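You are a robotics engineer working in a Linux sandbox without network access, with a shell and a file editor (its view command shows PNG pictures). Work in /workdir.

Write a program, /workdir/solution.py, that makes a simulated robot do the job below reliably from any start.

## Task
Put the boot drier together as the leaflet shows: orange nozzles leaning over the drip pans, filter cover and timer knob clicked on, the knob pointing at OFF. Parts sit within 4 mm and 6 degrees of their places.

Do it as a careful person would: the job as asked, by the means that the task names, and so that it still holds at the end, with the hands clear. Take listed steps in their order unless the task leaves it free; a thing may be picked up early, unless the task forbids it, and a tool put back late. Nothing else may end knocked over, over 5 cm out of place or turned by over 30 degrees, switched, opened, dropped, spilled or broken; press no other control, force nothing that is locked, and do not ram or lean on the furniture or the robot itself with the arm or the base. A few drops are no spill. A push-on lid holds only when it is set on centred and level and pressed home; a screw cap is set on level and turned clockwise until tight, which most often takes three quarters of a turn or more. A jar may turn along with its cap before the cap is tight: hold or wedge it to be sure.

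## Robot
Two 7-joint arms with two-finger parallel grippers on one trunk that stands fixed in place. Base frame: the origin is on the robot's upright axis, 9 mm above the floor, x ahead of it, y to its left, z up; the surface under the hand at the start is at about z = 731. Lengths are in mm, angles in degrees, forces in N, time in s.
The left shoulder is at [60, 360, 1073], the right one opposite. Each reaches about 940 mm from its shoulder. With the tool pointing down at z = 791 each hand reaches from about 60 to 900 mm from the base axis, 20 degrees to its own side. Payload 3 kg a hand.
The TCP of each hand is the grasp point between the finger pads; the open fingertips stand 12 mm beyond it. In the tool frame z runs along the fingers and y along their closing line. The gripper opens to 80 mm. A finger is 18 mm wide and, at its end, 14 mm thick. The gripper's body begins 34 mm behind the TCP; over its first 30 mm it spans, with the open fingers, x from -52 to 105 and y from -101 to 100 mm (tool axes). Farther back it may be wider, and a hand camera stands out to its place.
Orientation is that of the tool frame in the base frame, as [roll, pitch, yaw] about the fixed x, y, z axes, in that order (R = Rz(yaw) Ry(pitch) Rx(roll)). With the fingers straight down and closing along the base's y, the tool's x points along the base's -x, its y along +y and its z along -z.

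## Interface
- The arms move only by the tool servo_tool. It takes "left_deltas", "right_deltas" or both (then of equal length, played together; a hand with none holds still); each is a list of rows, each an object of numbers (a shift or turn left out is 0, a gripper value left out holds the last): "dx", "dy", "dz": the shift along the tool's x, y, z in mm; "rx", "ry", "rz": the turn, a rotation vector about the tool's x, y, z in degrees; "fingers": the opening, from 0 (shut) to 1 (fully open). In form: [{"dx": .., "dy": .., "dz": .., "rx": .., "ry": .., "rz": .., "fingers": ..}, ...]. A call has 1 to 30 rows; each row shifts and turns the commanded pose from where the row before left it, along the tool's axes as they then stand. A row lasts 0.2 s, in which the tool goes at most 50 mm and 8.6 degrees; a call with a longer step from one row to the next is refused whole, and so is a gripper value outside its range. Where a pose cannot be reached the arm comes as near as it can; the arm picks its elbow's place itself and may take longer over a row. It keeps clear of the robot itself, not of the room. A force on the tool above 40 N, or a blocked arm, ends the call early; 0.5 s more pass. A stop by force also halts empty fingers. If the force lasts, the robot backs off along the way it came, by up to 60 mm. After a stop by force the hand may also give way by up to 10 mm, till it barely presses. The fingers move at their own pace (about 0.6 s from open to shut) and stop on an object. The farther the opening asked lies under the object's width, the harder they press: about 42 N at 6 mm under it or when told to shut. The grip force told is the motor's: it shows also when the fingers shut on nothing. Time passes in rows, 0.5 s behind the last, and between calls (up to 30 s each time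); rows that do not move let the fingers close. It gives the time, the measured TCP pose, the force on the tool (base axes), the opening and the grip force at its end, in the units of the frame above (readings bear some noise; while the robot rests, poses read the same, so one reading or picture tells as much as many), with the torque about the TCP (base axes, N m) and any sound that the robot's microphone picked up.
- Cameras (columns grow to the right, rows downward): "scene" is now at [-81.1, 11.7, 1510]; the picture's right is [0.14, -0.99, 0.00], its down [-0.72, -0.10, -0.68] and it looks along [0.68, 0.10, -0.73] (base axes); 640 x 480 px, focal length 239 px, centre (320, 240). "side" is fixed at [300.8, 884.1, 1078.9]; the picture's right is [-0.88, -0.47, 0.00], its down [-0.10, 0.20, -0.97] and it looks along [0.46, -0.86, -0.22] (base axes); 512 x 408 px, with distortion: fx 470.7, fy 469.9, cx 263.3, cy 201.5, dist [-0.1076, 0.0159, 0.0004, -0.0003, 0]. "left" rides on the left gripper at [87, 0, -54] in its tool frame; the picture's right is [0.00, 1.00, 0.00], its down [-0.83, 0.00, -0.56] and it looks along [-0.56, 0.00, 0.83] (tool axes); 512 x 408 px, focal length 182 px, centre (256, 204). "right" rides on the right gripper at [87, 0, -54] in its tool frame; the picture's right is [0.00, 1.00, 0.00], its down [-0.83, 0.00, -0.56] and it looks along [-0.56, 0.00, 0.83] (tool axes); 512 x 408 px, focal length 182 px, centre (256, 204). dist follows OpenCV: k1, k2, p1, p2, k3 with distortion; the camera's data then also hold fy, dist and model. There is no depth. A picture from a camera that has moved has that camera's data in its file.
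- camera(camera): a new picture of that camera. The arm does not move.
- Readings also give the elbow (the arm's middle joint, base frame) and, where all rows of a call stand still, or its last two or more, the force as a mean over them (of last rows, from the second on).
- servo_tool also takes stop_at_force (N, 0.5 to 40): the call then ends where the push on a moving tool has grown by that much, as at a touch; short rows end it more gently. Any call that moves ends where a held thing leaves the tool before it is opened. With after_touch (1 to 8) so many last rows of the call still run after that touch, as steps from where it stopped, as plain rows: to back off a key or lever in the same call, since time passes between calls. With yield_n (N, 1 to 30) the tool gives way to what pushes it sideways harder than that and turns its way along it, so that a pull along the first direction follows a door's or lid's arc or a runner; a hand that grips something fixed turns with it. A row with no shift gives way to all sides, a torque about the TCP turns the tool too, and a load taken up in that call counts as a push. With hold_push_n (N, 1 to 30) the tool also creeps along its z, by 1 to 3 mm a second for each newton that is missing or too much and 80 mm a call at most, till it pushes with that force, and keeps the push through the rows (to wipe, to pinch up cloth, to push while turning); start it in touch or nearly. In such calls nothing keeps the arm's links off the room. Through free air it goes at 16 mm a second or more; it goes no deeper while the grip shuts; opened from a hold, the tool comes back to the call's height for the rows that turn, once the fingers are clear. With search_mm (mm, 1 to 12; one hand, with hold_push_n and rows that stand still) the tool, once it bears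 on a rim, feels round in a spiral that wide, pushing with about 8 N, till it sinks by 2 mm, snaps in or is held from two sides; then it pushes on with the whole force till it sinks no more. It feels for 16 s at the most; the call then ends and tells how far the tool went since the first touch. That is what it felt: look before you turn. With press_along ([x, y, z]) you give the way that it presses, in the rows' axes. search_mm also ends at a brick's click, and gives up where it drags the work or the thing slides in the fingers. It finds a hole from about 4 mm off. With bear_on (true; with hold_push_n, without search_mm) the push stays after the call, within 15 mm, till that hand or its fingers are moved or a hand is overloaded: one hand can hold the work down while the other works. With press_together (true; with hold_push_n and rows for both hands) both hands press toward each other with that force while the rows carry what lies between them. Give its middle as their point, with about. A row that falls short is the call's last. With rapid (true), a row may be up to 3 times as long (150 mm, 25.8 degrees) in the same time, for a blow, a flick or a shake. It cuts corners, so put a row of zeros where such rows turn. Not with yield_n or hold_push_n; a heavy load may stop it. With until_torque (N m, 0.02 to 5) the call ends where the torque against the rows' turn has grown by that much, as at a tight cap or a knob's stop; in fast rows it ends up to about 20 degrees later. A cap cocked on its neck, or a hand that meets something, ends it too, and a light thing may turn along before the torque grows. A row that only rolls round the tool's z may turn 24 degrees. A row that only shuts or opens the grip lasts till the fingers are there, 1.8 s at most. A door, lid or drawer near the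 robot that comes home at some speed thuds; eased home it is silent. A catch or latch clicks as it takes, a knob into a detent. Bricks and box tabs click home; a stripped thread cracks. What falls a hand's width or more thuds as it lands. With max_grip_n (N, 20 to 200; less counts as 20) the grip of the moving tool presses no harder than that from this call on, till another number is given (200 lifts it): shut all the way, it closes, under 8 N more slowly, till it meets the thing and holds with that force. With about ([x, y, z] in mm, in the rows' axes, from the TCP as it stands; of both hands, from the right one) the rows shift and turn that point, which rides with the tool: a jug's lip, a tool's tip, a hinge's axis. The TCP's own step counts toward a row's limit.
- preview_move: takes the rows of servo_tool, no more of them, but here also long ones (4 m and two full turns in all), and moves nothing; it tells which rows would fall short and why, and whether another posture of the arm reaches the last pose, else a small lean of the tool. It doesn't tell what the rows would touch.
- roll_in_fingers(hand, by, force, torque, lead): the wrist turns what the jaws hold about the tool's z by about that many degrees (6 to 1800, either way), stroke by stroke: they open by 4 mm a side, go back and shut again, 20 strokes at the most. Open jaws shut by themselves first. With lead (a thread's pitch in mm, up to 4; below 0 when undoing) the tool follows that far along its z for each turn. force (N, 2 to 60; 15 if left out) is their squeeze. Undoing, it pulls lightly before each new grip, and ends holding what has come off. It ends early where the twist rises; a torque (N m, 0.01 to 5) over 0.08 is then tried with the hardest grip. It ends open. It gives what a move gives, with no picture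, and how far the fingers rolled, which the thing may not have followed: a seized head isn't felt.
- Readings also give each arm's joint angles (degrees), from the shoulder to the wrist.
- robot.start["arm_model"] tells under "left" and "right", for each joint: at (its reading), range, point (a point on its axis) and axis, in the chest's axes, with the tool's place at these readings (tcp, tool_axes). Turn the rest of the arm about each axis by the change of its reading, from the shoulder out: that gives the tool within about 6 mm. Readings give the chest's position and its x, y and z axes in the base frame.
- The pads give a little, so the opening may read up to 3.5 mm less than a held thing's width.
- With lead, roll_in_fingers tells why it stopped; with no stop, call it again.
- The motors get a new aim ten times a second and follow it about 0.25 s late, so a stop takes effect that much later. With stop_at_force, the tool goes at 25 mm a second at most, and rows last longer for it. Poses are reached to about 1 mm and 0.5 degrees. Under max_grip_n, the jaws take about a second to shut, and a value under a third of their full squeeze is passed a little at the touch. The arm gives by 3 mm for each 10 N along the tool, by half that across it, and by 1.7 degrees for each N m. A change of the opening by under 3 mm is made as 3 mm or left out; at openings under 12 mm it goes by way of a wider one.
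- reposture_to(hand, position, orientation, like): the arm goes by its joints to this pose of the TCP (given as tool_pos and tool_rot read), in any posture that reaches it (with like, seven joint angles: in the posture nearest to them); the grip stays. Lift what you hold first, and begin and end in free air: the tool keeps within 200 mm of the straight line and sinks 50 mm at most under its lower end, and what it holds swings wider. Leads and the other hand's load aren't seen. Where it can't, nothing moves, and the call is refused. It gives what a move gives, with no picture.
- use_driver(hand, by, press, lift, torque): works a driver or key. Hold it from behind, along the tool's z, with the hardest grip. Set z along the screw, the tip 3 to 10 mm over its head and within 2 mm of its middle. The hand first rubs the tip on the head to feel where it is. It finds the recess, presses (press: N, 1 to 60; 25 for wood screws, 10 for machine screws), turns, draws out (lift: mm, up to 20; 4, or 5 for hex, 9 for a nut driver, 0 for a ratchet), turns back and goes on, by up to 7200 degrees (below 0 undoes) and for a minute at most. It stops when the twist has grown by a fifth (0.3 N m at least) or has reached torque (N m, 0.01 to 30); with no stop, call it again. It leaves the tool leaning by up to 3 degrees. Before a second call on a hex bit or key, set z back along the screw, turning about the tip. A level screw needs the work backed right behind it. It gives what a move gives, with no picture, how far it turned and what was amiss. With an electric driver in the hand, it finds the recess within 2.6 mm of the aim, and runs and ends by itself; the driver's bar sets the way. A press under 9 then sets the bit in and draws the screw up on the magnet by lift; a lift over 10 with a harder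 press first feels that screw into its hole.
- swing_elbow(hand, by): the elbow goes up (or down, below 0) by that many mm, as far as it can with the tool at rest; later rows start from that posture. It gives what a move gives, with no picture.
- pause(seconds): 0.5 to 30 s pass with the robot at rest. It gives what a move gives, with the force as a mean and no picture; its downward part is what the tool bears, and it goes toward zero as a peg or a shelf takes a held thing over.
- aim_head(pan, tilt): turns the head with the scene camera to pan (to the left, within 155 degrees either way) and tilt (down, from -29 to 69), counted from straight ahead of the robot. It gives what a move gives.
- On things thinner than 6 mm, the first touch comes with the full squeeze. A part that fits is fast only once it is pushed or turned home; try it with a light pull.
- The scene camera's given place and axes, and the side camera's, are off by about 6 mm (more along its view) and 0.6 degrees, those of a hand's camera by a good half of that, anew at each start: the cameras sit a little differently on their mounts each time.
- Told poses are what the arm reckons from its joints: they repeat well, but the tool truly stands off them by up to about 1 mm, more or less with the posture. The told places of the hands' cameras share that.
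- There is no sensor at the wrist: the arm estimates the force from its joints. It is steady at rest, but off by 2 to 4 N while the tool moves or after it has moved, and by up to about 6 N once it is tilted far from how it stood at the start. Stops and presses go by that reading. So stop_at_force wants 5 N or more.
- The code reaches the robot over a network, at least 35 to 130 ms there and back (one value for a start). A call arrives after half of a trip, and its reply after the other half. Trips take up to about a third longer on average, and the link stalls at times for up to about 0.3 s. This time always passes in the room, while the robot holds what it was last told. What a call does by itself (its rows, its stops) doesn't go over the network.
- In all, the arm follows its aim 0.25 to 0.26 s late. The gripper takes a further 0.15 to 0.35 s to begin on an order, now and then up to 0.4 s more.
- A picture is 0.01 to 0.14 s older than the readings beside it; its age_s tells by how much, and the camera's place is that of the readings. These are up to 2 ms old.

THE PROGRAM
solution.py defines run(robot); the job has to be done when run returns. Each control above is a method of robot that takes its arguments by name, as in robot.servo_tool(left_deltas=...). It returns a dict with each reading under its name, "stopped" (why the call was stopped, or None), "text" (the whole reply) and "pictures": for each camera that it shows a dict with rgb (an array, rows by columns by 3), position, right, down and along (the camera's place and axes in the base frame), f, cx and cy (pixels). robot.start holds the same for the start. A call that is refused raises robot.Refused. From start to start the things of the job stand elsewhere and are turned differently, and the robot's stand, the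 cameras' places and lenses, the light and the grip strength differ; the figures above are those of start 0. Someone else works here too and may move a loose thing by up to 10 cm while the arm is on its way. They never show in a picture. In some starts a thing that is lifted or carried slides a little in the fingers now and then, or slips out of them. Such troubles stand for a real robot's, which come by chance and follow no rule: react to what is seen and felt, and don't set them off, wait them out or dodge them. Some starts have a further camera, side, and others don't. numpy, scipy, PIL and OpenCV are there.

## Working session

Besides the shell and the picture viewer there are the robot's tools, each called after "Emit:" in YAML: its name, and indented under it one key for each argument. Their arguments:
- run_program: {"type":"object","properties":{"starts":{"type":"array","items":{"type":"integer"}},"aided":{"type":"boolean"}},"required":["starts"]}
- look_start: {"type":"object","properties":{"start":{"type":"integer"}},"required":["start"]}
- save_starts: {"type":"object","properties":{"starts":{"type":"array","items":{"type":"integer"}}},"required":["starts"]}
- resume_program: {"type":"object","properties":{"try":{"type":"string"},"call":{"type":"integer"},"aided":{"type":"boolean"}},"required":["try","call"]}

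Start 0 reads:
clock: 0.0
left_tool_pos: [541.4, 204.6, 1070.6]
left_tool_rot: [-180.0, 0.0, 180.0]
left_ft_force: [0.0, 0.0, 0.0]
left_ft_torque: [0.0, 0.0, 0.0]
left_width: 80.1
left_grasp_force: 0.1
left_joint angles: [12.2, -7.0, 5.5, 126.8, 0.8, 60.2, 17.3]
left_elbow: [100.0, 343.0, 1397.0]
right_tool_pos: [589.2, -196.7, 1063.6]
right_tool_rot: [-180.0, 0.0, 180.0]
right_ft_force: [0.0, 0.0, 0.0]
right_ft_torque: [0.0, 0.0, 0.0]
right_width: 80.1
right_grasp_force: 0.0
right_joint angles: [12.7, 1.5, 4.5, 117.8, -0.1, 60.7, 17.2]
right_elbow: [147.0, -333.9, 1387.0]
chest position: [0.1, -0.2, 1073.0]
chest axes: [[1.0, -0.0003, 0.0], [0.0003, 1.0, 0.0], [0.0, 0.0, 1.0]]
head pan, tilt: [8.0, 47.0]
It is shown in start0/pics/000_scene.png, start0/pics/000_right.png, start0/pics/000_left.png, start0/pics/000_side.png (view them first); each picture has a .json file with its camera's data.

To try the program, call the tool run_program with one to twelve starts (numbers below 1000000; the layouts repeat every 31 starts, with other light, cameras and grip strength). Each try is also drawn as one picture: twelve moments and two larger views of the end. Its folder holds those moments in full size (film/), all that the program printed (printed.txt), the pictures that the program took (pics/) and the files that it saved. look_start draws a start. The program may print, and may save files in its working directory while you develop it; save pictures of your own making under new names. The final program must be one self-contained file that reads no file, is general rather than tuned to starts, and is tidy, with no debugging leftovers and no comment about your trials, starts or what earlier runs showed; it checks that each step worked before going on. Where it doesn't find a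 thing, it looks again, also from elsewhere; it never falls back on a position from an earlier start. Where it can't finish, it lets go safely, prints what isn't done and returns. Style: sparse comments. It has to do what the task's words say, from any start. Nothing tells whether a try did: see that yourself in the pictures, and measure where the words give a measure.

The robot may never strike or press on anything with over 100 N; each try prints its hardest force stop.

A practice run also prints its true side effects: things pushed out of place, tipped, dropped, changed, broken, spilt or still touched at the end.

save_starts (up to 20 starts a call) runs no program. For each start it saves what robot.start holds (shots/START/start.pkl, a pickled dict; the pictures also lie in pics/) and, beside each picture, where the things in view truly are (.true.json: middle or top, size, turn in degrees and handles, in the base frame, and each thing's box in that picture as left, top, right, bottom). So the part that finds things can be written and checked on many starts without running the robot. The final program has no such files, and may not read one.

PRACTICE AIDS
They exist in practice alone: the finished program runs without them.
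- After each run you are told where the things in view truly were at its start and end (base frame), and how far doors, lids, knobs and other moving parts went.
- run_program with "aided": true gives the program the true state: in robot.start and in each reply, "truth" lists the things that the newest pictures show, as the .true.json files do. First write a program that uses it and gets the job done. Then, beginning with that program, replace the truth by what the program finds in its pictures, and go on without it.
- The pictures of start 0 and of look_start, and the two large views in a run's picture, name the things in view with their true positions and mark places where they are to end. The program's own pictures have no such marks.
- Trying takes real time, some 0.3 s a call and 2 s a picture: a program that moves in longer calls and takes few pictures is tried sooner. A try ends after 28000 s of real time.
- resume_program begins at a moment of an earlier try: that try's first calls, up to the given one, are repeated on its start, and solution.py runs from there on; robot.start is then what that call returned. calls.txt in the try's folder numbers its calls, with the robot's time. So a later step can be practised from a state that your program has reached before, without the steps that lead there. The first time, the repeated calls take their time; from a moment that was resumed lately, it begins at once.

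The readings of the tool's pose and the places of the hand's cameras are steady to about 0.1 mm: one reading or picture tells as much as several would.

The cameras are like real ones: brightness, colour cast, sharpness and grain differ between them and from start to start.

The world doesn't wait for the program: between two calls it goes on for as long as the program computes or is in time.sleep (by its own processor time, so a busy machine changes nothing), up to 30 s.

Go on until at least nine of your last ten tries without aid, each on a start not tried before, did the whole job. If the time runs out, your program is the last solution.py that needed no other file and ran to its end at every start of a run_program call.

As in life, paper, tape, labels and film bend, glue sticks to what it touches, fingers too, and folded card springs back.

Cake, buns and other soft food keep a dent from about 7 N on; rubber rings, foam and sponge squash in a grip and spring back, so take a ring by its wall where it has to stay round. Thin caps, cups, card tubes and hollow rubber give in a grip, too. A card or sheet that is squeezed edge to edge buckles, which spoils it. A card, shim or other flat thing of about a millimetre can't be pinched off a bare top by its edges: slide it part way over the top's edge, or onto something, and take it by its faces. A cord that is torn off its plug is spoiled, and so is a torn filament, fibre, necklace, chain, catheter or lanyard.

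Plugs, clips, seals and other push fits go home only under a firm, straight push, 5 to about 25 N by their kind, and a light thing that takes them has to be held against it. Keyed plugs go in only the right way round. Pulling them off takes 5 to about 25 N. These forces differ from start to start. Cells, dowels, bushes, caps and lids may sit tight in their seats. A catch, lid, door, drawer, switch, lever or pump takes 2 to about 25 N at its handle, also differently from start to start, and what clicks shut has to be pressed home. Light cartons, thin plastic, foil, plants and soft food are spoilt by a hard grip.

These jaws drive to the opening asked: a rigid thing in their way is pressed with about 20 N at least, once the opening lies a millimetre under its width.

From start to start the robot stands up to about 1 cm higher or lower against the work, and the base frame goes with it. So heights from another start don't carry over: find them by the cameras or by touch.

```bash
cd /workdir; ls -laR . | head -50; cat start0/pics/*.json; nproc; free -g
```

```text
.:
total 16
drwxr-xr-x  4 agent agent 4096 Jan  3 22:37 .
drwxr-xr-x 22 root  root  4096 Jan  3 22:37 ..
drwxr-xr-x  2 agent agent 4096 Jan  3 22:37 pics
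drwxr-xr-x  3 agent agent 4096 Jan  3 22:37 start0

./pics:
total 8
drwxr-xr-x 2 agent agent 4096 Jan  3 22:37 .
drwxr-xr-x 4 agent agent 4096 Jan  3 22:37 ..

./start0:
total 12
drwxr-xr-x 3 agent agent 4096 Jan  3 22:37 .
drwxr-xr-x 4 agent agent 4096 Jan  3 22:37 ..
drwxr-xr-x 2 agent agent 4096 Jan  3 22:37 pics

./start0/pics:
total 1568
drwxr-xr-x 2 agent agent   4096 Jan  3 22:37 .
drwxr-xr-x 3 agent agent   4096 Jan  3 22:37 ..
-rw-r--r-- 1 agent agent    191 Jan  1  1970 000_left.json
-rw-r--r-- 1 agent agent 307419 Jan  1  1970 000_left.png
-rw-r--r-- 1 agent agent    195 Jan  1  1970 000_right.json
-rw-r--r-- 1 agent agent 340701 Jan  1  1970 000_right.png
-rw-r--r-- 1 agent agent    194 Jan  1  1970 000_scene.json
-rw-r--r-- 1 agent agent 555193 Jan  1  1970 000_scene.png
-rw-r--r-- 1 agent agent    276 Jan  1  1970 000_side.json
-rw-r--r-- 1 agent agent 366433 Jan  1  1970 000_side.png
{"position": [454.8, 205.0, 1123.9], "right": [-0.0008, 1.0, 0.0005], "down": [0.827, 0.0003, 0.5622], "along": [0.5622, 0.0008, -0.827], "f": 182.5, "cx": 256.0, "cy": 204.0, "age_s": 0.024}{"position": [501.7, -197.6, 1116.7], "right": [-0.0004, 1.0, 0.0013], "down": [0.8269, -0.0004, 0.5623], "along": [0.5623, 0.0013, -0.8269], "f": 182.5, "cx": 256.0, "cy": 204.0, "age_s": 0.032}{"position": [-81.1, 11.7, 1510.0], "right": [0.1392, -0.9903, 0.0], "down": [-0.7237, -0.1017, -0.6825], "along": [0.6759, 0.095, -0.7308], "f": 239.0, "cx": 320.0, "cy": 240.0, "age_s": 0.037}{"position": [300.8, 884.1, 1078.9], "right": [-0.8839, -0.4678, 0.0], "down": [-0.1049, 0.1982, -0.9745], "along": [0.4559, -0.8613, -0.2242], "f": 470.7, "cx": 263.3, "cy": 201.5, "fy": 469.9, "dist": [-0.1076, 0.0159, 0.0004, -0.0003, 0], "model": "radial", "age_s": 0.084}2
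               total        used        free      shared  buff/cache   available
Mem:               3           0           3           0           0           3
Swap:              0           0           0
```

View /workdir/start0/pics/000_scene.png

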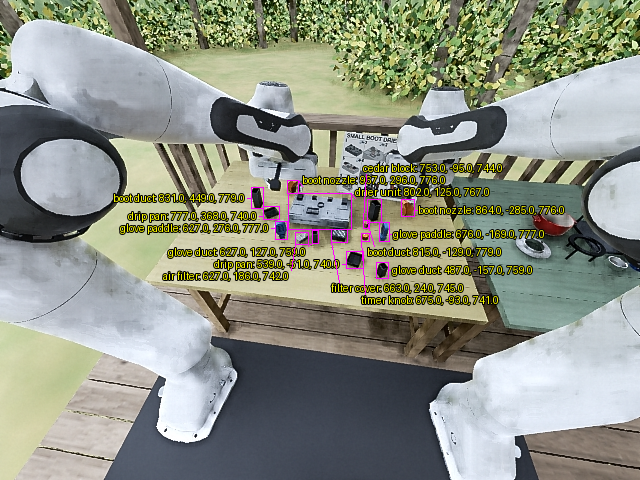

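View /workdir/start0/pics/000_right.png

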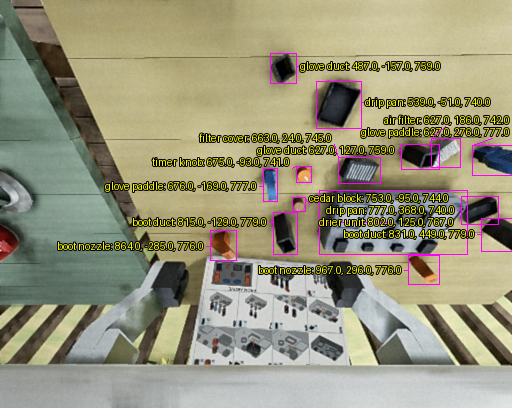

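View /workdir/start0/pics/000_left.png

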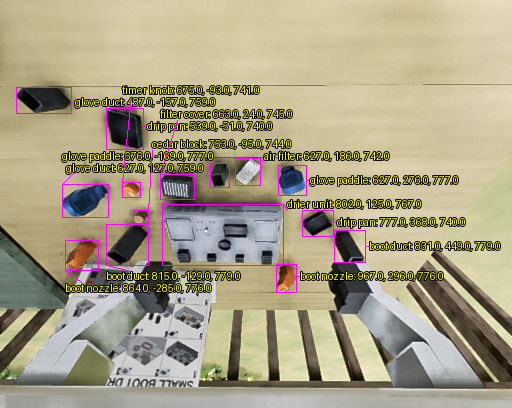

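View /workdir/start0/pics/000_side.png

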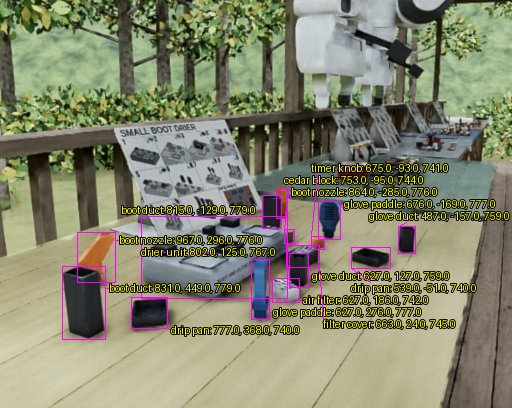

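Emit:
save_starts:
  starts: [0,1,2,3,4,5,6,7,8,9,10,11,12,13,14,15]

```text
shots/0: start.pkl, pics/000_scene.true.json, pics/000_right.true.json, pics/000_left.true.json, pics/000_side.true.json
shots/1: start.pkl, pics/000_scene.true.json, pics/000_right.true.json, pics/000_left.true.json, pics/000_side.true.json
shots/2: start.pkl, pics/000_scene.true.json, pics/000_right.true.json, pics/000_left.true.json, pics/000_side.true.json
shots/3: start.pkl, pics/000_scene.true.json, pics/000_right.true.json, pics/000_left.true.json, pics/000_side.true.json
shots/4: start.pkl, pics/000_scene.true.json, pics/000_right.true.json, pics/000_left.true.json, pics/000_side.true.json
shots/5: start.pkl, pics/000_scene.true.json, pics/000_right.true.json, pics/000_left.true.json, pics/000_side.true.json
shots/6: start.pkl, pics/000_scene.true.json, pics/000_right.true.json, pics/000_left.true.json, pics/000_side.true.json
shots/7: start.pkl, pics/000_scene.true.json, pics/000_right.true.json, pics/000_left.true.json, pics/000_side.true.json
shots/8: start.pkl, pics/000_scene.true.json, pics/000_right.true.json, pics/000_left.true.json, pics/000_side.true.json
shots/9: start.pkl, pics/000_scene.true.json, pics/000_right.true.json, pics/000_left.true.json, pics/000_side.true.json
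shots/10: start.pkl, pics/000_scene.true.json, pics/000_right.true.json, pics/000_left.true.json, pics/000_side.true.json
shots/11: start.pkl, pics/000_scene.true.json, pics/000_right.true.json, pics/000_left.true.json, pics/000_side.true.json
shots/12: start.pkl, pics/000_scene.true.json, pics/000_right.true.json, pics/000_left.true.json, pics/000_side.true.json
shots/13: start.pkl, pics/000_scene.true.json, pics/000_right.true.json, pics/000_left.true.json, pics/000_side.true.json
shots/14: start.pkl, pics/000_scene.true.json, pics/000_right.true.json, pics/000_left.true.json, pics/000_side.true.json
shots/15: start.pkl, pics/000_scene.true.json, pics/000_right.true.json, pics/000_left.true.json, pics/000_side.true.json
```

Emit:
look_start:
  start: 1

```text
clock: 0.0
left_tool_pos: [582.5, 256.4, 1106.3]
left_tool_rot: [179.9, 0.0, 179.9]
left_ft_force: [0.0, 0.0, 0.0]
left_ft_torque: [0.0, 0.0, 0.0]
left_width: 80.0
left_grasp_force: 0.1
left_joint angles: [4.4, -4.1, 6.7, 118.1, 0.4, 66.0, 10.8]
left_elbow: [118.0, 345.9, 1393.9]
right_tool_pos: [602.6, -233.2, 1011.4]
right_tool_rot: [180.0, 0.0, 180.0]
right_ft_force: [0.0, 0.0, 0.0]
right_ft_torque: [0.0, 0.0, 0.0]
right_width: 80.0
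right_grasp_force: 0.1
right_joint angles: [8.7, 5.3, 4.5, 121.2, -0.5, 53.5, 13.5]
right_elbow: [169.0, -336.7, 1379.9]
chest position: [0.1, -0.2, 1073.0]
chest axes: [[1.0, -0.0004, 0.0], [0.0004, 1.0, 0.0], [0.0, 0.0, 1.0]]
head pan, tilt: [1.9, 47.6]
pictures: runs/002_start1/pics/000_scene.png, runs/002_start1/pics/000_right.png, runs/002_start1/pics/000_left.png, runs/002_start1/pics/000_side.png
```

```bash
cd /workdir; ls shots/0/pics; cat shots/0/pics/000_scene.true.json; echo; python3 -c "
import pickle
d=pickle.load(open('shots/0/start.pkl','rb'))
for k,v in d.items():
    if k=='pictures':
        for c,p in v.items(): print(c,{a:(b if a!='rgb' else (b.shape,b.dtype)) for a,b in p.items()})
    else: print(k,repr(v))
"; python3 -c "import cv2,scipy,numpy,sys;print(cv2.__version__,scipy.__version__,numpy.__version__,sys.version)"; pip list 2>/dev/null; which gcc cc g++
```

```text
000_left.json
000_left.png
000_left.true.json
000_right.json
000_right.png
000_right.true.json
000_scene.json
000_scene.png
000_scene.true.json
000_side.json
000_side.png
000_side.true.json
{"time_s": 0.0, "things": [{"name": "drier unit", "centre": [802.0, 125.0, 767.0], "size": [284.0, 164.0, 71.0], "yaw": -91.0, "tilt": 0, "foot_top_z": [731.0, 802.0], "box": [288, 193, 351, 229]}, {"name": "boot duct", "centre": [831.0, 449.0, 779.0], "size": [34.0, 44.0, 95.0], "yaw": -89.0, "tilt": 0, "foot_top_z": [731.0, 826.0], "box": [251, 187, 263, 208]}, {"name": "boot nozzle", "centre": [967.0, 296.0, 776.0], "size": [34.0, 71.0, 90.0], "yaw": -45.0, "tilt": 0, "foot_top_z": [731.0, 821.0], "box": [287, 180, 298, 193]}, {"name": "glove duct", "centre": [627.0, 127.0, 759.0], "size": [30.0, 26.0, 55.0], "yaw": -172.0, "tilt": 0, "foot_top_z": [731.0, 786.0], "box": [312, 230, 318, 243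]}, {"name": "glove paddle", "centre": [627.0, 276.0, 777.0], "size": [50.0, 26.0, 92.0], "yaw": -66.0, "tilt": 0, "foot_top_z": [731.0, 823.0], "box": [275, 221, 287, 239]}, {"name": "drip pan", "centre": [777.0, 368.0, 740.0], "size": [54.0, 64.0, 18.0], "yaw": -141.0, "tilt": 0, "foot_top_z": [731.0, 749.0], "box": [263, 206, 279, 219]}, {"name": "boot duct", "centre": [815.0, -129.0, 779.0], "size": [34.0, 44.0, 95.0], "yaw": -61.0, "tilt": 0, "foot_top_z": [731.0, 826.0], "box": [367, 199, 381, 222]}, {"name": "boot nozzle", "centre": [864.0, -285.0, 776.0], "size": [34.0, 71.0, 90.0], "yaw": -154.0, "tilt": 0, "foot_top_z": [731.0, 821.0], "box": [401, 199, 414, 216]}, {"name": "glove duct", "centre": [487.0, -157.0, 759.0], "size": [30.0, 26.0, 55.0], "yaw": -149.0, "tilt": 0, "foot_top_z": [731.0, 786.0], "box": [376, 262, 388, 278]}, {"name": "glove paddle", "centre": [676.0, -169.0, 777.0], "size": [50.0, 26.0, 92.0], "yaw": 8.0, "tilt": 0, "foot_top_z": [731.0, 823.0], "box": [379, 222, 389, 241]}, {"name": "drip pan", "centre": [539.0, -51.0, 740.0], "size": [54.0, 64.0, 18.0], "yaw": -105.0, "tilt": 0, "foot_top_z": [731.0, 749.0], "box": [346, 251, 363, 268]}, {"name": "air filter", "centre": [627.0, 186.0, 742.0], "size": [50.0, 30.0, 22.0], "yaw": 140.0, "tilt": 0, "foot_top_z": [731.0, 753.0], "box": [295, 232, 308, 244]}, {"name": "cedar block", "centre": [753.0, -95.0, 744.0], "size": [26.0, 26.0, 26.0], "yaw": 64.0, "tilt": 0, "foot_top_z": [731.0, 757.0], "box": [363, 220, 369, 228]}, {"name": "filter cover", "centre": [663.0, 24.0, 745.0], "size": [64.0, 44.0, 28.0], "yaw": -97.0, "tilt": 0, "foot_top_z": [731.0, 759.0], "box": [331, 229, 347, 242]}, {"name": "timer knob", "centre": [675.0, -93.0, 741.0], "size": [30.0, 30.0, 20.0], "yaw": -48.0, "tilt":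 0, "foot_top_z": [731.0, 751.0], "box": [361, 233, 369, 241]}]}
stopped None
text 'clock: 0.0\nleft_tool_pos: [541.4, 204.6, 1070.6]\nleft_tool_rot: [-180.0, 0.0, 180.0]\nleft_ft_force: [0.0, 0.0, 0.0]\nleft_ft_torque: [0.0, 0.0, 0.0]\nleft_width: 80.1\nleft_grasp_force: 0.1\nleft_joint angles: [12.2, -7.0, 5.5, 126.8, 0.8, 60.2, 17.3]\nleft_elbow: [100.0, 343.0, 1397.0]\nright_tool_pos: [589.2, -196.7, 1063.6]\nright_tool_rot: [-180.0, 0.0, 180.0]\nright_ft_force: [0.0, 0.0, 0.0]\nright_ft_torque: [0.0, 0.0, 0.0]\nright_width: 80.1\nright_grasp_force: 0.0\nright_joint angles: [12.7, 1.5, 4.5, 117.8, -0.1, 60.7, 17.2]\nright_elbow: [147.0, -333.9, 1387.0]\nchest position: [0.1, -0.2, 1073.0]\nchest axes: [[1.0, -0.0003, 0.0], [0.0003, 1.0, 0.0], [0.0, 0.0, 1.0]]\nhead pan, tilt: [8.0, 47.0]'
clock 0.0
left_tool_pos [541.4, 204.6, 1070.6]
left_tool_rot [-180.0, 0.0, 180.0]
left_ft_force [0.0, 0.0, 0.0]
left_ft_torque [0.0, 0.0, 0.0]
left_width 80.1
left_grasp_force 0.1
left_joint angles [12.2, -7.0, 5.5, 126.8, 0.8, 60.2, 17.3]
left_elbow [100.0, 343.0, 1397.0]
right_tool_pos [589.2, -196.7, 1063.6]
right_tool_rot [-180.0, 0.0, 180.0]
right_ft_force [0.0, 0.0, 0.0]
right_ft_torque [0.0, 0.0, 0.0]
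right_width 80.1
right_grasp_force 0.0
right_joint angles [12.7, 1.5, 4.5, 117.8, -0.1, 60.7, 17.2]
right_elbow [147.0, -333.9, 1387.0]
chest position [0.1, -0.2, 1073.0]
chest axes [[1.0, -0.0003, 0.0], [0.0003, 1.0, 0.0], [0.0, 0.0, 1.0]]
head pan, tilt [8.0, 47.0]
scene {'position': array([ -81.1,   11.7, 1510. ]), 'right': array([ 0.1392, -0.9903,  0.    ]), 'down': array([-0.7237, -0.1017, -0.6825]), 'along': array([ 0.6759,  0.095 , -0.7308]), 'f': 239.0, 'cx': 320.0, 'cy': 240.0, 'age_s': 0.037, 'rgb': ((480, 640, 3), dtype('uint8'))}
right {'position': array([ 501.7, -197.6, 1116.7]), 'right': array([-4.0e-04,  1.0e+00,  1.3e-03]), 'down': array([ 8.269e-01, -4.000e-04,  5.623e-01]), 'along': array([ 0.5623,  0.0013, -0.8269]), 'f': 182.5, 'cx': 256.0, 'cy': 204.0, 'age_s': 0.032, 'rgb': ((408, 512, 3), dtype('uint8'))}
left {'position': array([ 454.8,  205. , 1123.9]), 'right': array([-8.e-04,  1.e+00,  5.e-04]), 'down': array([8.270e-01, 3.000e-04, 5.622e-01]), 'along': array([ 5.622e-01,  8.000e-04, -8.270e-01]), 'f': 182.5, 'cx': 256.0, 'cy': 204.0, 'age_s': 0.024, 'rgb': ((408, 512, 3), dtype('uint8'))}
side {'position': array([ 300.8,  884.1, 1078.9]), 'right': array([-0.8839, -0.4678,  0.    ]), 'down': array([-0.1049,  0.1982, -0.9745]), 'along': array([ 0.4559, -0.8613, -0.2242]), 'f': 470.7, 'cx': 263.3, 'cy': 201.5, 'fy': 469.9, 'dist': array([-0.1076,  0.0159,  0.0004, -0.0003,  0.    ]), 'model': 'radial', 'age_s': 0.084, 'rgb': ((408, 512, 3), dtype('uint8'))}
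arm_model {'left': {'at': [12.22, -7.03, 5.49, 126.76, 0.8, 60.25, 17.31], 'range': [[-164.0, 164.0], [-99.0, 99.0], [-164.0, 164.0], [6.0, 174.0], [-164.0, 164.0], [-33.0, 179.0], [-209.0, 119.0]], 'point': [[60.0, 360.0, 0.0], [60.0, 360.0, 0.0], [22.2, 368.2, 313.6], [100.2, 343.2, 323.7], [457.2, 230.9, 204.7], [457.2, 230.9, 204.7], [541.2, 204.7, 97.7]], 'axis': [[0.0, 0.0, -1.0], [0.2118, 0.9773, 0.0], [0.1197, -0.0259, -0.9925], [0.3036, 0.9527, 0.0117], [-0.8289, 0.2581, 0.4963], [0.2971, 0.9549, -0.0004], [0.0002, 0.0003, 1.0]], 'slides': [False, False, False, False, False, False, False], 'tcp': [541.2, 204.7, -2.3], 'tool_axes': [[-1.0, -0.0005, 0.0002], [-0.0005, 1.0, -0.0003], [-0.0002, -0.0003, -1.0]]}, 'right': {'at': [12.71, 1.51, 4.47, 117.8, -0.1, 60.7, 17.22], 'range': [[-164.0, 164.0], [-99.0, 99.0], [-164.0, 164.0], [6.0, 174.0], [-164.0, 164.0], [-33.0, 179.0], [-209.0, 119.0]], 'point': [[60.0, -360.0, 0.0], [60.0, -360.0, 0.0], [68.1, -358.2, 315.9], [146.9, -333.8, 313.7], [505.4, -222.7, 197.7], [505.4, -222.7, 197.7], [589.4, -196.6, 90.7]], 'axis': [[0.0, 0.0, 1.0], [-0.22, 0.9755, 0.0], [0.0258, 0.0058, 0.9997], [-0.2953, 0.9554, 0.0021], [0.8328, 0.2585, -0.4895], [-0.2961, 0.9552, 0.0006], [-0.0002, 0.0006, -1.0]], 'slides': [False, False, False, False, False, False, False], 'tcp': [589.4, -196.6, -9.3], 'tool_axes': [[-1.0, -0.0001, 0.0002], [-0.0001, 1.0, 0.0006], [-0.0002, 0.0006, -1.0]]}}
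4.12.0 1.16.1 2.3.5 3.13.15 (main, Aug  5 2026, 12:25:43) [GCC 15.3.0]which: no gcc in (/usr/local/sbin:/usr/local/bin:/usr/sbin:/usr/bin:/sbin:/bin)
which: no cc in (/usr/local/sbin:/usr/local/bin:/usr/sbin:/usr/bin:/sbin:/bin)
which: no g++ in (/usr/local/sbin:/usr/local/bin:/usr/sbin:/usr/bin:/sbin:/bin)
```

View /workdir/runs/002_start1/pics/000_side.png

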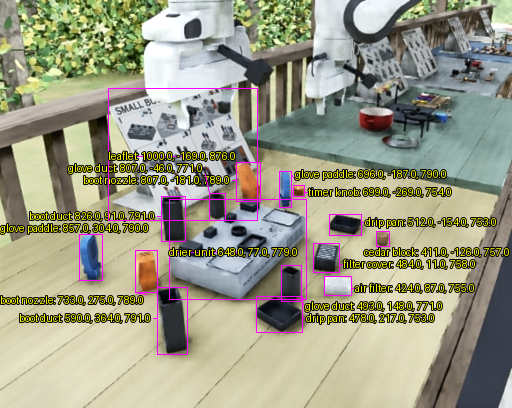

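Emit:
save_starts:
  starts: [16,17,18,19,20,21,22,23,24,25,26,27,28,29,30]

```text
shots/16: start.pkl, pics/000_scene.true.json, pics/000_right.true.json, pics/000_left.true.json, pics/000_side.true.json
shots/17: start.pkl, pics/000_scene.true.json, pics/000_right.true.json, pics/000_left.true.json, pics/000_side.true.json
shots/18: start.pkl, pics/000_scene.true.json, pics/000_right.true.json, pics/000_left.true.json, pics/000_side.true.json
shots/19: start.pkl, pics/000_scene.true.json, pics/000_right.true.json, pics/000_left.true.json, pics/000_side.true.json
shots/20: start.pkl, pics/000_scene.true.json, pics/000_right.true.json, pics/000_left.true.json, pics/000_side.true.json
shots/21: start.pkl, pics/000_scene.true.json, pics/000_right.true.json, pics/000_left.true.json, pics/000_side.true.json
shots/22: start.pkl, pics/000_scene.true.json, pics/000_right.true.json, pics/000_left.true.json, pics/000_side.true.json
shots/23: start.pkl, pics/000_scene.true.json, pics/000_right.true.json, pics/000_left.true.json, pics/000_side.true.json
shots/24: start.pkl, pics/000_scene.true.json, pics/000_right.true.json, pics/000_left.true.json, pics/000_side.true.json
shots/25: start.pkl, pics/000_scene.true.json, pics/000_right.true.json, pics/000_left.true.json, pics/000_side.true.json
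shots/26: start.pkl, pics/000_scene.true.json, pics/000_right.true.json, pics/000_left.true.json, pics/000_side.true.json
shots/27: start.pkl, pics/000_scene.true.json, pics/000_right.true.json, pics/000_left.true.json, pics/000_side.true.json
shots/28: start.pkl, pics/000_scene.true.json, pics/000_right.true.json, pics/000_left.true.json, pics/000_side.true.json
shots/29: start.pkl, pics/000_scene.true.json, pics/000_right.true.json, pics/000_left.true.json, pics/000_side.true.json
shots/30: start.pkl, pics/000_scene.true.json, pics/000_right.true.json, pics/000_left.true.json, pics/000_side.true.json
```

```bash
cd /workdir; mkdir -p dev; cat > dev/tab.py <<'E'
import json,glob,pickle
for s in range(31):
    th={}
    for f in glob.glob(f'shots/{s}/pics/*.true.json'):
        for t in json.load(open(f))['things']:
            th[(t['name'],tuple(t['centre']))]=t
    d=pickle.load(open(f'shots/{s}/start.pkl','rb'))
    print('==',s,list(d['pictures']),d['left_tool_pos'],d['right_tool_pos'],d['head pan, tilt'],[p['f'] for p in d['pictures'].values()],len(th))
    for k in sorted(th):
        t=th[k]
        if s<4 or k[0] in('drier unit','leaflet'): print('   ',t['name'],t['centre'],t['size'],t['yaw'],t['tilt'],t['foot_top_z'],{a:b for a,b in t.items() if a not in('name','centre','size','yaw','tilt','foot_top_z','box')})
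E
python3 dev/tab.py
```

```text
== 0 ['scene', 'right', 'left', 'side'] [541.4, 204.6, 1070.6] [589.2, -196.7, 1063.6] [8.0, 47.0] [239.0, 182.5, 182.5, 470.7] 15
    air filter [627.0, 186.0, 742.0] [50.0, 30.0, 22.0] 140.0 0 [731.0, 753.0] {}
    boot duct [815.0, -129.0, 779.0] [34.0, 44.0, 95.0] -61.0 0 [731.0, 826.0] {}
    boot duct [831.0, 449.0, 779.0] [34.0, 44.0, 95.0] -89.0 0 [731.0, 826.0] {}
    boot nozzle [864.0, -285.0, 776.0] [34.0, 71.0, 90.0] -154.0 0 [731.0, 821.0] {}
    boot nozzle [967.0, 296.0, 776.0] [34.0, 71.0, 90.0] -45.0 0 [731.0, 821.0] {}
    cedar block [753.0, -95.0, 744.0] [26.0, 26.0, 26.0] 64.0 0 [731.0, 757.0] {}
    drier unit [802.0, 125.0, 767.0] [284.0, 164.0, 71.0] -91.0 0 [731.0, 802.0] {}
    drip pan [539.0, -51.0, 740.0] [54.0, 64.0, 18.0] -105.0 0 [731.0, 749.0] {}
    drip pan [777.0, 368.0, 740.0] [54.0, 64.0, 18.0] -141.0 0 [731.0, 749.0] {}
    filter cover [663.0, 24.0, 745.0] [64.0, 44.0, 28.0] -97.0 0 [731.0, 759.0] {}
    glove duct [487.0, -157.0, 759.0] [30.0, 26.0, 55.0] -149.0 0 [731.0, 786.0] {}
    glove duct [627.0, 127.0, 759.0] [30.0, 26.0, 55.0] -172.0 0 [731.0, 786.0] {}
    glove paddle [627.0, 276.0, 777.0] [50.0, 26.0, 92.0] -66.0 0 [731.0, 823.0] {}
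    glove paddle [676.0, -169.0, 777.0] [50.0, 26.0, 92.0] 8.0 0 [731.0, 823.0] {}
    timer knob [675.0, -93.0, 741.0] [30.0, 30.0, 20.0] -48.0 0 [731.0, 751.0] {}
== 1 ['scene', 'right', 'left', 'side'] [582.5, 256.4, 1106.3] [602.6, -233.2, 1011.4] [1.9, 47.6] [285.8, 182.5, 182.5, 484.3] 16
    air filter [424.0, 87.0, 755.0] [50.0, 30.0, 22.0] 22.0 0 [744.0, 766.0] {}
    boot duct [590.0, 364.0, 791.0] [34.0, 44.0, 95.0] -127.0 0 [744.0, 839.0] {}
    boot duct [826.0, 91.0, 791.0] [34.0, 44.0, 95.0] 128.0 0 [744.0, 839.0] {}
    boot nozzle [733.0, 275.0, 789.0] [34.0, 71.0, 90.0] -127.0 0 [744.0, 834.0] {}
    boot nozzle [807.0, -181.0, 789.0] [34.0, 71.0, 90.0] 69.0 0 [744.0, 834.0] {}
    cedar block [411.0, -126.0, 757.0] [26.0, 26.0, 26.0] 77.0 0 [744.0, 770.0] {}
    drier unit [648.0, 77.0, 779.0] [284.0, 164.0, 71.0] -88.0 0 [744.0, 815.0] {}
    drip pan [478.0, 217.0, 753.0] [54.0, 64.0, 18.0] -102.0 0 [744.0, 762.0] {}
    drip pan [512.0, -154.0, 753.0] [54.0, 64.0, 18.0] -84.0 0 [744.0, 762.0] {}
    filter cover [484.0, 11.0, 758.0] [64.0, 44.0, 28.0] -73.0 0 [744.0, 772.0] {}
    glove duct [493.0, 148.0, 771.0] [30.0, 26.0, 55.0] -8.0 0 [744.0, 799.0] {}
    glove duct [807.0, -46.0, 771.0] [30.0, 26.0, 55.0] -105.0 0 [744.0, 799.0] {}
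    glove paddle [696.0, -187.0, 790.0] [50.0, 26.0, 92.0] -47.0 0 [744.0, 836.0] {}
    glove paddle [857.0, 304.0, 790.0] [50.0, 26.0, 92.0] 118.0 0 [744.0, 836.0] {}
    leaflet [1000.0, -169.0, 876.0] [420.0, 193.0, 265.0] -90.0 0 [744.0, 1009.0] {}
    timer knob [699.0, -269.0, 754.0] [30.0, 30.0, 20.0] 18.0 0 [744.0, 764.0] {}
== 2 ['scene', 'right', 'left', 'side'] [542.3, 275.7, 1077.7] [621.1, -232.5, 1008.7] [11.2, 48.5] [269.0, 182.5, 182.5, 468.7] 16
    air filter [483.0, 202.0, 753.0] [50.0, 30.0, 22.0] -95.0 0 [742.0, 764.0] {}
    boot duct [454.0, 285.0, 790.0] [34.0, 44.0, 95.0] 131.0 0 [743.0, 838.0] {}
    boot duct [763.0, -41.0, 790.0] [34.0, 44.0, 95.0] -21.0 0 [743.0, 838.0] {}
    boot nozzle [669.0, 503.0, 787.0] [34.0, 71.0, 90.0] -4.0 0 [742.0, 832.0] {}
    boot nozzle [797.0, -163.0, 787.0] [34.0, 71.0, 90.0] -72.0 0 [742.0, 832.0] {}
    cedar block [696.0, -264.0, 755.0] [26.0, 26.0, 26.0] 162.0 0 [742.0, 768.0] {}
    drier unit [667.0, 175.0, 778.0] [284.0, 164.0, 71.0] -86.0 0 [742.0, 813.0] {}
    drip pan [536.0, 435.0, 751.0] [54.0, 64.0, 18.0] -144.0 0 [742.0, 760.0] {}
    drip pan [559.0, -36.0, 751.0] [54.0, 64.0, 18.0] 165.0 0 [742.0, 760.0] {}
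    filter cover [443.0, 107.0, 757.0] [64.0, 44.0, 28.0] 132.0 0 [743.0, 771.0] {}
    glove duct [431.0, -17.0, 770.0] [30.0, 26.0, 55.0] 153.0 0 [743.0, 798.0] {}
    glove duct [858.0, 126.0, 770.0] [30.0, 26.0, 55.0] 73.0 0 [743.0, 798.0] {}
    glove paddle [616.0, -231.0, 788.0] [50.0, 26.0, 92.0] -58.0 0 [742.0, 834.0] {}
    glove paddle [718.0, 371.0, 788.0] [50.0, 26.0, 92.0] 138.0 0 [742.0, 834.0] {}
    leaflet [1001.0, -167.0, 875.0] [420.0, 193.0, 265.0] -89.0 0 [742.0, 1008.0] {}
    timer knob [710.0, -160.0, 752.0] [30.0, 30.0, 20.0] 4.0 0 [742.0, 762.0] {}
== 3 ['scene', 'right', 'left', 'side'] [671.2, 123.6, 1040.0] [470.5, -286.9, 1012.3] [-0.3, 47.7] [291.9, 182.5, 182.5, 504.3] 15
    air filter [524.0, 59.0, 756.0] [50.0, 30.0, 22.0] -65.0 0 [745.0, 767.0] {}
    boot duct [598.0, -367.0, 793.0] [34.0, 44.0, 95.0] 41.0 0 [745.0, 840.0] {}
    boot duct [673.0, 237.0, 793.0] [34.0, 44.0, 95.0] -24.0 0 [745.0, 840.0] {}
    boot nozzle [596.0, -227.0, 790.0] [34.0, 71.0, 90.0] 56.0 0 [745.0, 835.0] {}
    boot nozzle [765.0, 245.0, 790.0] [34.0, 71.0, 90.0] -37.0 0 [745.0, 835.0] {}
    cedar block [712.0, -186.0, 758.0] [26.0, 26.0, 26.0] 125.0 0 [745.0, 771.0] {}
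    drier unit [674.0, 23.0, 781.0] [284.0, 164.0, 71.0] -88.0 0 [745.0, 816.0] {}
    drip pan [389.0, 215.0, 754.0] [54.0, 64.0, 18.0] -91.0 0 [745.0, 763.0] {}
    drip pan [542.0, -123.0, 754.0] [54.0, 64.0, 18.0] 80.0 0 [745.0, 763.0] {}
    filter cover [407.0, 87.0, 759.0] [64.0, 44.0, 28.0] 149.0 0 [745.0, 773.0] {}
    glove duct [828.0, -289.0, 773.0] [30.0, 26.0, 55.0] -56.0 0 [745.0, 800.0] {}
    glove duct [876.0, 21.0, 773.0] [30.0, 26.0, 55.0] 93.0 0 [745.0, 800.0] {}
    glove paddle [490.0, -42.0, 791.0] [50.0, 26.0, 92.0] 127.0 0 [745.0, 837.0] {}
    glove paddle [679.0, 389.0, 791.0] [50.0, 26.0, 92.0] -94.0 0 [745.0, 837.0] {}
    timer knob [545.0, -301.0, 755.0] [30.0, 30.0, 20.0] 39.0 0 [745.0, 765.0] {}
== 4 ['scene', 'right', 'left', 'side'] [567.6, 259.7, 1100.9] [504.3, -206.4, 1068.7] [6.8, 47.4] [245.2, 182.5, 182.5, 480.3] 15
    drier unit [718.0, 118.0, 782.0] [284.0, 164.0, 71.0] -85.0 0 [747.0, 818.0] {}
== 5 ['scene', 'right', 'left', 'side'] [503.7, 354.0, 1013.1] [675.9, -128.5, 1033.5] [13.1, 46.6] [276.4, 182.5, 182.5, 399.4] 16
    drier unit [752.0, 252.0, 768.0] [284.0, 164.0, 71.0] -6.0 0 [732.0, 803.0] {}
    leaflet [974.0, -101.0, 865.0] [420.0, 193.0, 265.0] -86.0 0 [732.0, 998.0] {}
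== 6 ['scene', 'right', 'left', 'side'] [542.3, 291.3, 1087.4] [491.6, -185.7, 1108.0] [10.1, 48.7] [318.8, 182.5, 182.5, 504.3] 15
    drier unit [764.0, 46.0, 776.0] [284.0, 164.0, 71.0] -94.0 0 [741.0, 812.0] {}
== 7 ['scene', 'right', 'left', 'side'] [544.8, 173.9, 1084.2] [601.8, -259.6, 1023.7] [0.1, 44.6] [244.7, 182.5, 182.5, 479.9] 15
    drier unit [783.0, 37.0, 776.0] [284.0, 164.0, 71.0] -99.0 0 [740.0, 811.0] {}
== 8 ['scene', 'right', 'left', 'side'] [613.8, 244.3, 1016.1] [552.0, -215.0, 1037.6] [5.7, 48.4] [276.5, 182.5, 182.5, 366.9] 15
    drier unit [715.0, 75.0, 776.0] [284.0, 164.0, 71.0] -98.0 0 [741.0, 812.0] {}
== 9 ['scene', 'right', 'left', 'side'] [522.9, 251.2, 1041.4] [628.3, -193.9, 1093.1] [2.0, 48.7] [298.1, 182.5, 182.5, 504.3] 15
    drier unit [710.0, 6.0, 777.0] [284.0, 164.0, 71.0] -84.0 0 [742.0, 813.0] {}
== 10 ['scene', 'right', 'left', 'side'] [453.5, 282.7, 1061.3] [580.0, -154.1, 1029.9] [8.4, 48.5] [295.2, 182.5, 182.5, 482.4] 16
    drier unit [654.0, 116.0, 785.0] [284.0, 164.0, 71.0] -92.0 0 [750.0, 821.0] {}
    leaflet [963.0, -177.0, 882.0] [420.0, 193.0, 265.0] -92.0 0 [750.0, 1015.0] {}
== 11 ['scene', 'right', 'left', 'side'] [592.9, 319.9, 1019.9] [643.5, -213.5, 1013.0] [0.1, 50.6] [300.2, 182.5, 182.5, 504.3] 16
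    drier unit [680.0, 80.0, 782.0] [284.0, 164.0, 71.0] -108.0 0 [746.0, 817.0] {}
    leaflet [952.0, -268.0, 879.0] [420.0, 193.0, 265.0] -92.0 0 [746.0, 1011.0] {}
== 12 ['scene', 'right', 'left', 'side'] [582.6, 248.7, 1026.7] [575.0, -279.3, 1072.4] [-2.4, 46.6] [310.7, 182.5, 182.5, 416.5] 16
    drier unit [816.0, 1.0, 776.0] [284.0, 164.0, 71.0] -179.0 0 [740.0, 811.0] {}
    leaflet [886.0, -387.0, 873.0] [420.0, 193.0, 265.0] -106.0 0 [740.0, 1006.0] {}
== 13 ['scene', 'right', 'left', 'side'] [514.1, 195.2, 1067.6] [500.3, -359.0, 1012.5] [1.2, 49.1] [255.3, 182.5, 182.5, 504.3] 15
    drier unit [644.0, 141.0, 779.0] [284.0, 164.0, 71.0] -92.0 0 [743.0, 814.0] {}
== 14 ['scene', 'right', 'left', 'side'] [683.2, 139.6, 1005.0] [550.4, -284.0, 1020.4] [-9.9, 48.0] [297.9, 182.5, 182.5, 504.3] 15
    drier unit [813.0, -54.0, 766.0] [284.0, 164.0, 71.0] 8.0 0 [730.0, 801.0] {}
== 15 ['scene', 'right', 'left', 'side'] [583.9, 330.3, 1066.2] [608.4, -195.0, 1018.1] [4.7, 47.5] [317.4, 182.5, 182.5, 504.3] 16
    drier unit [683.0, 99.0, 779.0] [284.0, 164.0, 71.0] -93.0 0 [743.0, 814.0] {}
    leaflet [1013.0, -163.0, 876.0] [420.0, 193.0, 265.0] -90.0 0 [743.0, 1008.0] {}
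== 16 ['scene', 'right', 'left', 'side'] [564.7, 195.4, 1002.4] [619.6, -257.4, 1016.7] [4.8, 48.1] [281.9, 182.5, 182.5, 386.3] 16
    drier unit [752.0, 51.0, 772.0] [284.0, 164.0, 71.0] -87.0 0 [737.0, 808.0] {}
    leaflet [985.0, -148.0, 869.0] [420.0, 193.0, 265.0] -84.0 0 [737.0, 1002.0] {}
== 17 ['scene', 'right', 'left', 'side'] [392.3, 456.4, 998.9] [616.0, -6.6, 997.5] [24.8, 45.9] [294.1, 182.5, 182.5, 486.3] 15
    drier unit [689.0, 422.0, 771.0] [284.0, 164.0, 71.0] -79.0 0 [736.0, 807.0] {}
== 18 ['scene', 'right', 'left', 'side'] [622.6, 171.5, 1015.0] [558.0, -412.0, 1020.5] [-6.2, 47.2] [269.7, 182.5, 182.5, 504.3] 15
    drier unit [818.0, -42.0, 780.0] [284.0, 164.0, 71.0] -177.0 0 [745.0, 816.0] {}
== 19 ['scene', 'right', 'left', 'side'] [647.6, 224.9, 1019.6] [575.6, -273.2, 1033.2] [8.2, 48.2] [273.0, 182.5, 182.5, 476.4] 15
    drier unit [718.0, 128.0, 776.0] [284.0, 164.0, 71.0] -93.0 0 [740.0, 811.0] {}
== 20 ['scene', 'right', 'left', 'side'] [539.1, 253.5, 1079.1] [556.9, -202.7, 1013.2] [6.5, 46.7] [269.0, 182.5, 182.5, 379.5] 15
    drier unit [668.0, 86.0, 773.0] [284.0, 164.0, 71.0] -83.0 0 [737.0, 808.0] {}
== 21 ['scene', 'right', 'left', 'side'] [511.2, 94.7, 1074.5] [575.5, -276.5, 1085.9] [1.1, 45.6] [283.9, 182.5, 182.5, 504.3] 15
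    drier unit [721.0, 23.0, 775.0] [284.0, 164.0, 71.0] -96.0 0 [739.0, 810.0] {}
== 22 ['scene', 'right', 'left', 'side'] [534.1, 194.2, 1115.2] [609.9, -325.2, 1082.6] [2.0, 47.3] [243.4, 182.5, 182.5, 504.3] 15
    drier unit [694.0, 85.0, 785.0] [284.0, 164.0, 71.0] -89.0 0 [749.0, 820.0] {}
== 23 ['scene', 'right', 'left', 'side'] [403.3, 601.4, 1094.7] [501.6, -314.4, 1109.8] [-3.4, 44.5] [280.0, 182.5, 182.5, 393.9] 15
    drier unit [762.0, -34.0, 779.0] [284.0, 164.0, 71.0] -77.0 0 [744.0, 815.0] {}
== 24 ['scene', 'right', 'left', 'side'] [556.4, 201.9, 1037.2] [466.7, -221.8, 1116.8] [3.8, 45.3] [273.9, 182.5, 182.5, 456.3] 15
    drier unit [725.0, 34.0, 785.0] [284.0, 164.0, 71.0] -82.0 0 [750.0, 821.0] {}
== 25 ['scene', 'right', 'left', 'side'] [600.2, 184.5, 1016.4] [496.2, -249.9, 1065.8] [-1.4, 47.9] [242.3, 182.5, 182.5, 504.3] 15
    drier unit [703.0, 42.0, 780.0] [284.0, 164.0, 71.0] -85.0 0 [745.0, 816.0] {}
== 26 ['scene', 'right', 'left', 'side'] [512.0, 233.4, 1023.1] [523.2, -166.7, 1099.7] [2.6, 46.5] [242.8, 182.5, 182.5, 473.6] 15
    drier unit [717.0, 116.0, 771.0] [284.0, 164.0, 71.0] -97.0 0 [735.0, 806.0] {}
== 27 ['scene', 'right', 'left', 'side'] [563.6, 355.2, 1042.9] [568.4, -222.6, 1100.9] [7.8, 46.9] [267.6, 182.5, 182.5, 504.3] 15
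    drier unit [705.0, 111.0, 785.0] [284.0, 164.0, 71.0] -95.0 0 [749.0, 820.0] {}
== 28 ['scene', 'right', 'left', 'side'] [518.5, 239.5, 1045.6] [594.0, -237.5, 1024.9] [8.1, 47.8] [251.6, 182.5, 182.5, 504.3] 15
    drier unit [703.0, 116.0, 766.0] [284.0, 164.0, 71.0] -84.0 0 [731.0, 802.0] {}
== 29 ['scene', 'right', 'left', 'side'] [469.8, 238.3, 1070.1] [550.1, -217.5, 1077.7] [-1.6, 46.8] [270.9, 182.5, 182.5, 405.2] 15
    drier unit [769.0, 116.0, 779.0] [284.0, 164.0, 71.0] -89.0 0 [744.0, 815.0] {}
== 30 ['scene', 'right', 'left', 'side'] [511.2, 164.7, 1024.7] [525.6, -267.2, 1084.8] [0.8, 47.9] [274.5, 182.5, 182.5, 504.3] 15
    drier unit [719.0, -4.0, 770.0] [284.0, 164.0, 71.0] -89.0 0 [734.0, 805.0] {}
```

```bash
cd /workdir; cat > dev/lay.py <<'E'
import json,glob,pickle,numpy as np,cv2
def truth(s):
    th={}
    for f in glob.glob(f'shots/{s}/pics/*.true.json'):
        for t in json.load(open(f))['things']:
            th[(t['name'],tuple(t['centre']))]=t
    return list(th.values())
col={'drier unit':(128,128,128),'boot duct':(0,0,0),'boot nozzle':(0,128,255),'glove duct':(80,0,80),'glove paddle':(255,0,0),'drip pan':(0,100,0),'air filter':(200,200,0),'cedar block':(40,80,150),'filter cover':(150,0,255),'timer knob':(0,0,255),'leaflet':(200,200,200)}
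if __name__=='__main__':
  ims=[]
  for s in range(31):
    k=0.25
    im=np.full((270,400,3),255,np.uint8)
    P=lambda x,y:(int((850-y)*k*16),int((1250-x)*k*16))
    for sy in(360,-360): cv2.circle(im,P(60,sy),int(800*k*16),(220,220,220),1,cv2.LINE_AA,4)
    for t in truth(s):
        a=np.radians(t['yaw']);c,sn=np.cos(a),np.sin(a);w,h=t['size'][0]/2,t['size'][1]/2
        pts=[P(t['centre'][0]+c*u-sn*v,t['centre'][1]+sn*u+c*v) for u,v in[(-w,-h),(w,-h),(w,h),(-w,h)]]
        cv2.polylines(im,[np.array(pts)],True,col.get(t['name'],(0,255,0)),1,cv2.LINE_AA,4)
        if t['name'] not in col: print(s,t)
        if t['name']=='drier unit': cv2.line(im,pts[0],pts[1],(0,0,255),2,cv2.LINE_AA,4)
    cv2.putText(im,str(s),(5,20),0,0.6,(0,0,0),1);cv2.rectangle(im,(0,0),(399,269),(0,0,0))
    ims.append(im)
  ims.append(ims[0]*0)
  for j in range(2): cv2.imwrite(f'pics/lay{j}.png',np.vstack([np.hstack(ims[16*j+i*4:16*j+i*4+4]) for i in range(4)]))
E
python3 dev/lay.py
python3 -c "
import cv2,numpy as np,pickle
for cam in ['left','scene']:
  ims=[pickle.load(open(f'shots/{s}/start.pkl','rb'))['pictures'][cam]['rgb'][:,:,::-1] for s in range(31)]
  ims=[cv2.resize(i,(384,306),interpolation=cv2.INTER_AREA) for i in ims];ims.append(ims[0]*0)
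  for j in range(2): cv2.imwrite(f'pics/all_{cam}{j}.png',np.vstack([np.hstack(ims[16*j+i*4:16*j+i*4+4]) for i in range(4)]))
"
```

```text
(no output)
```

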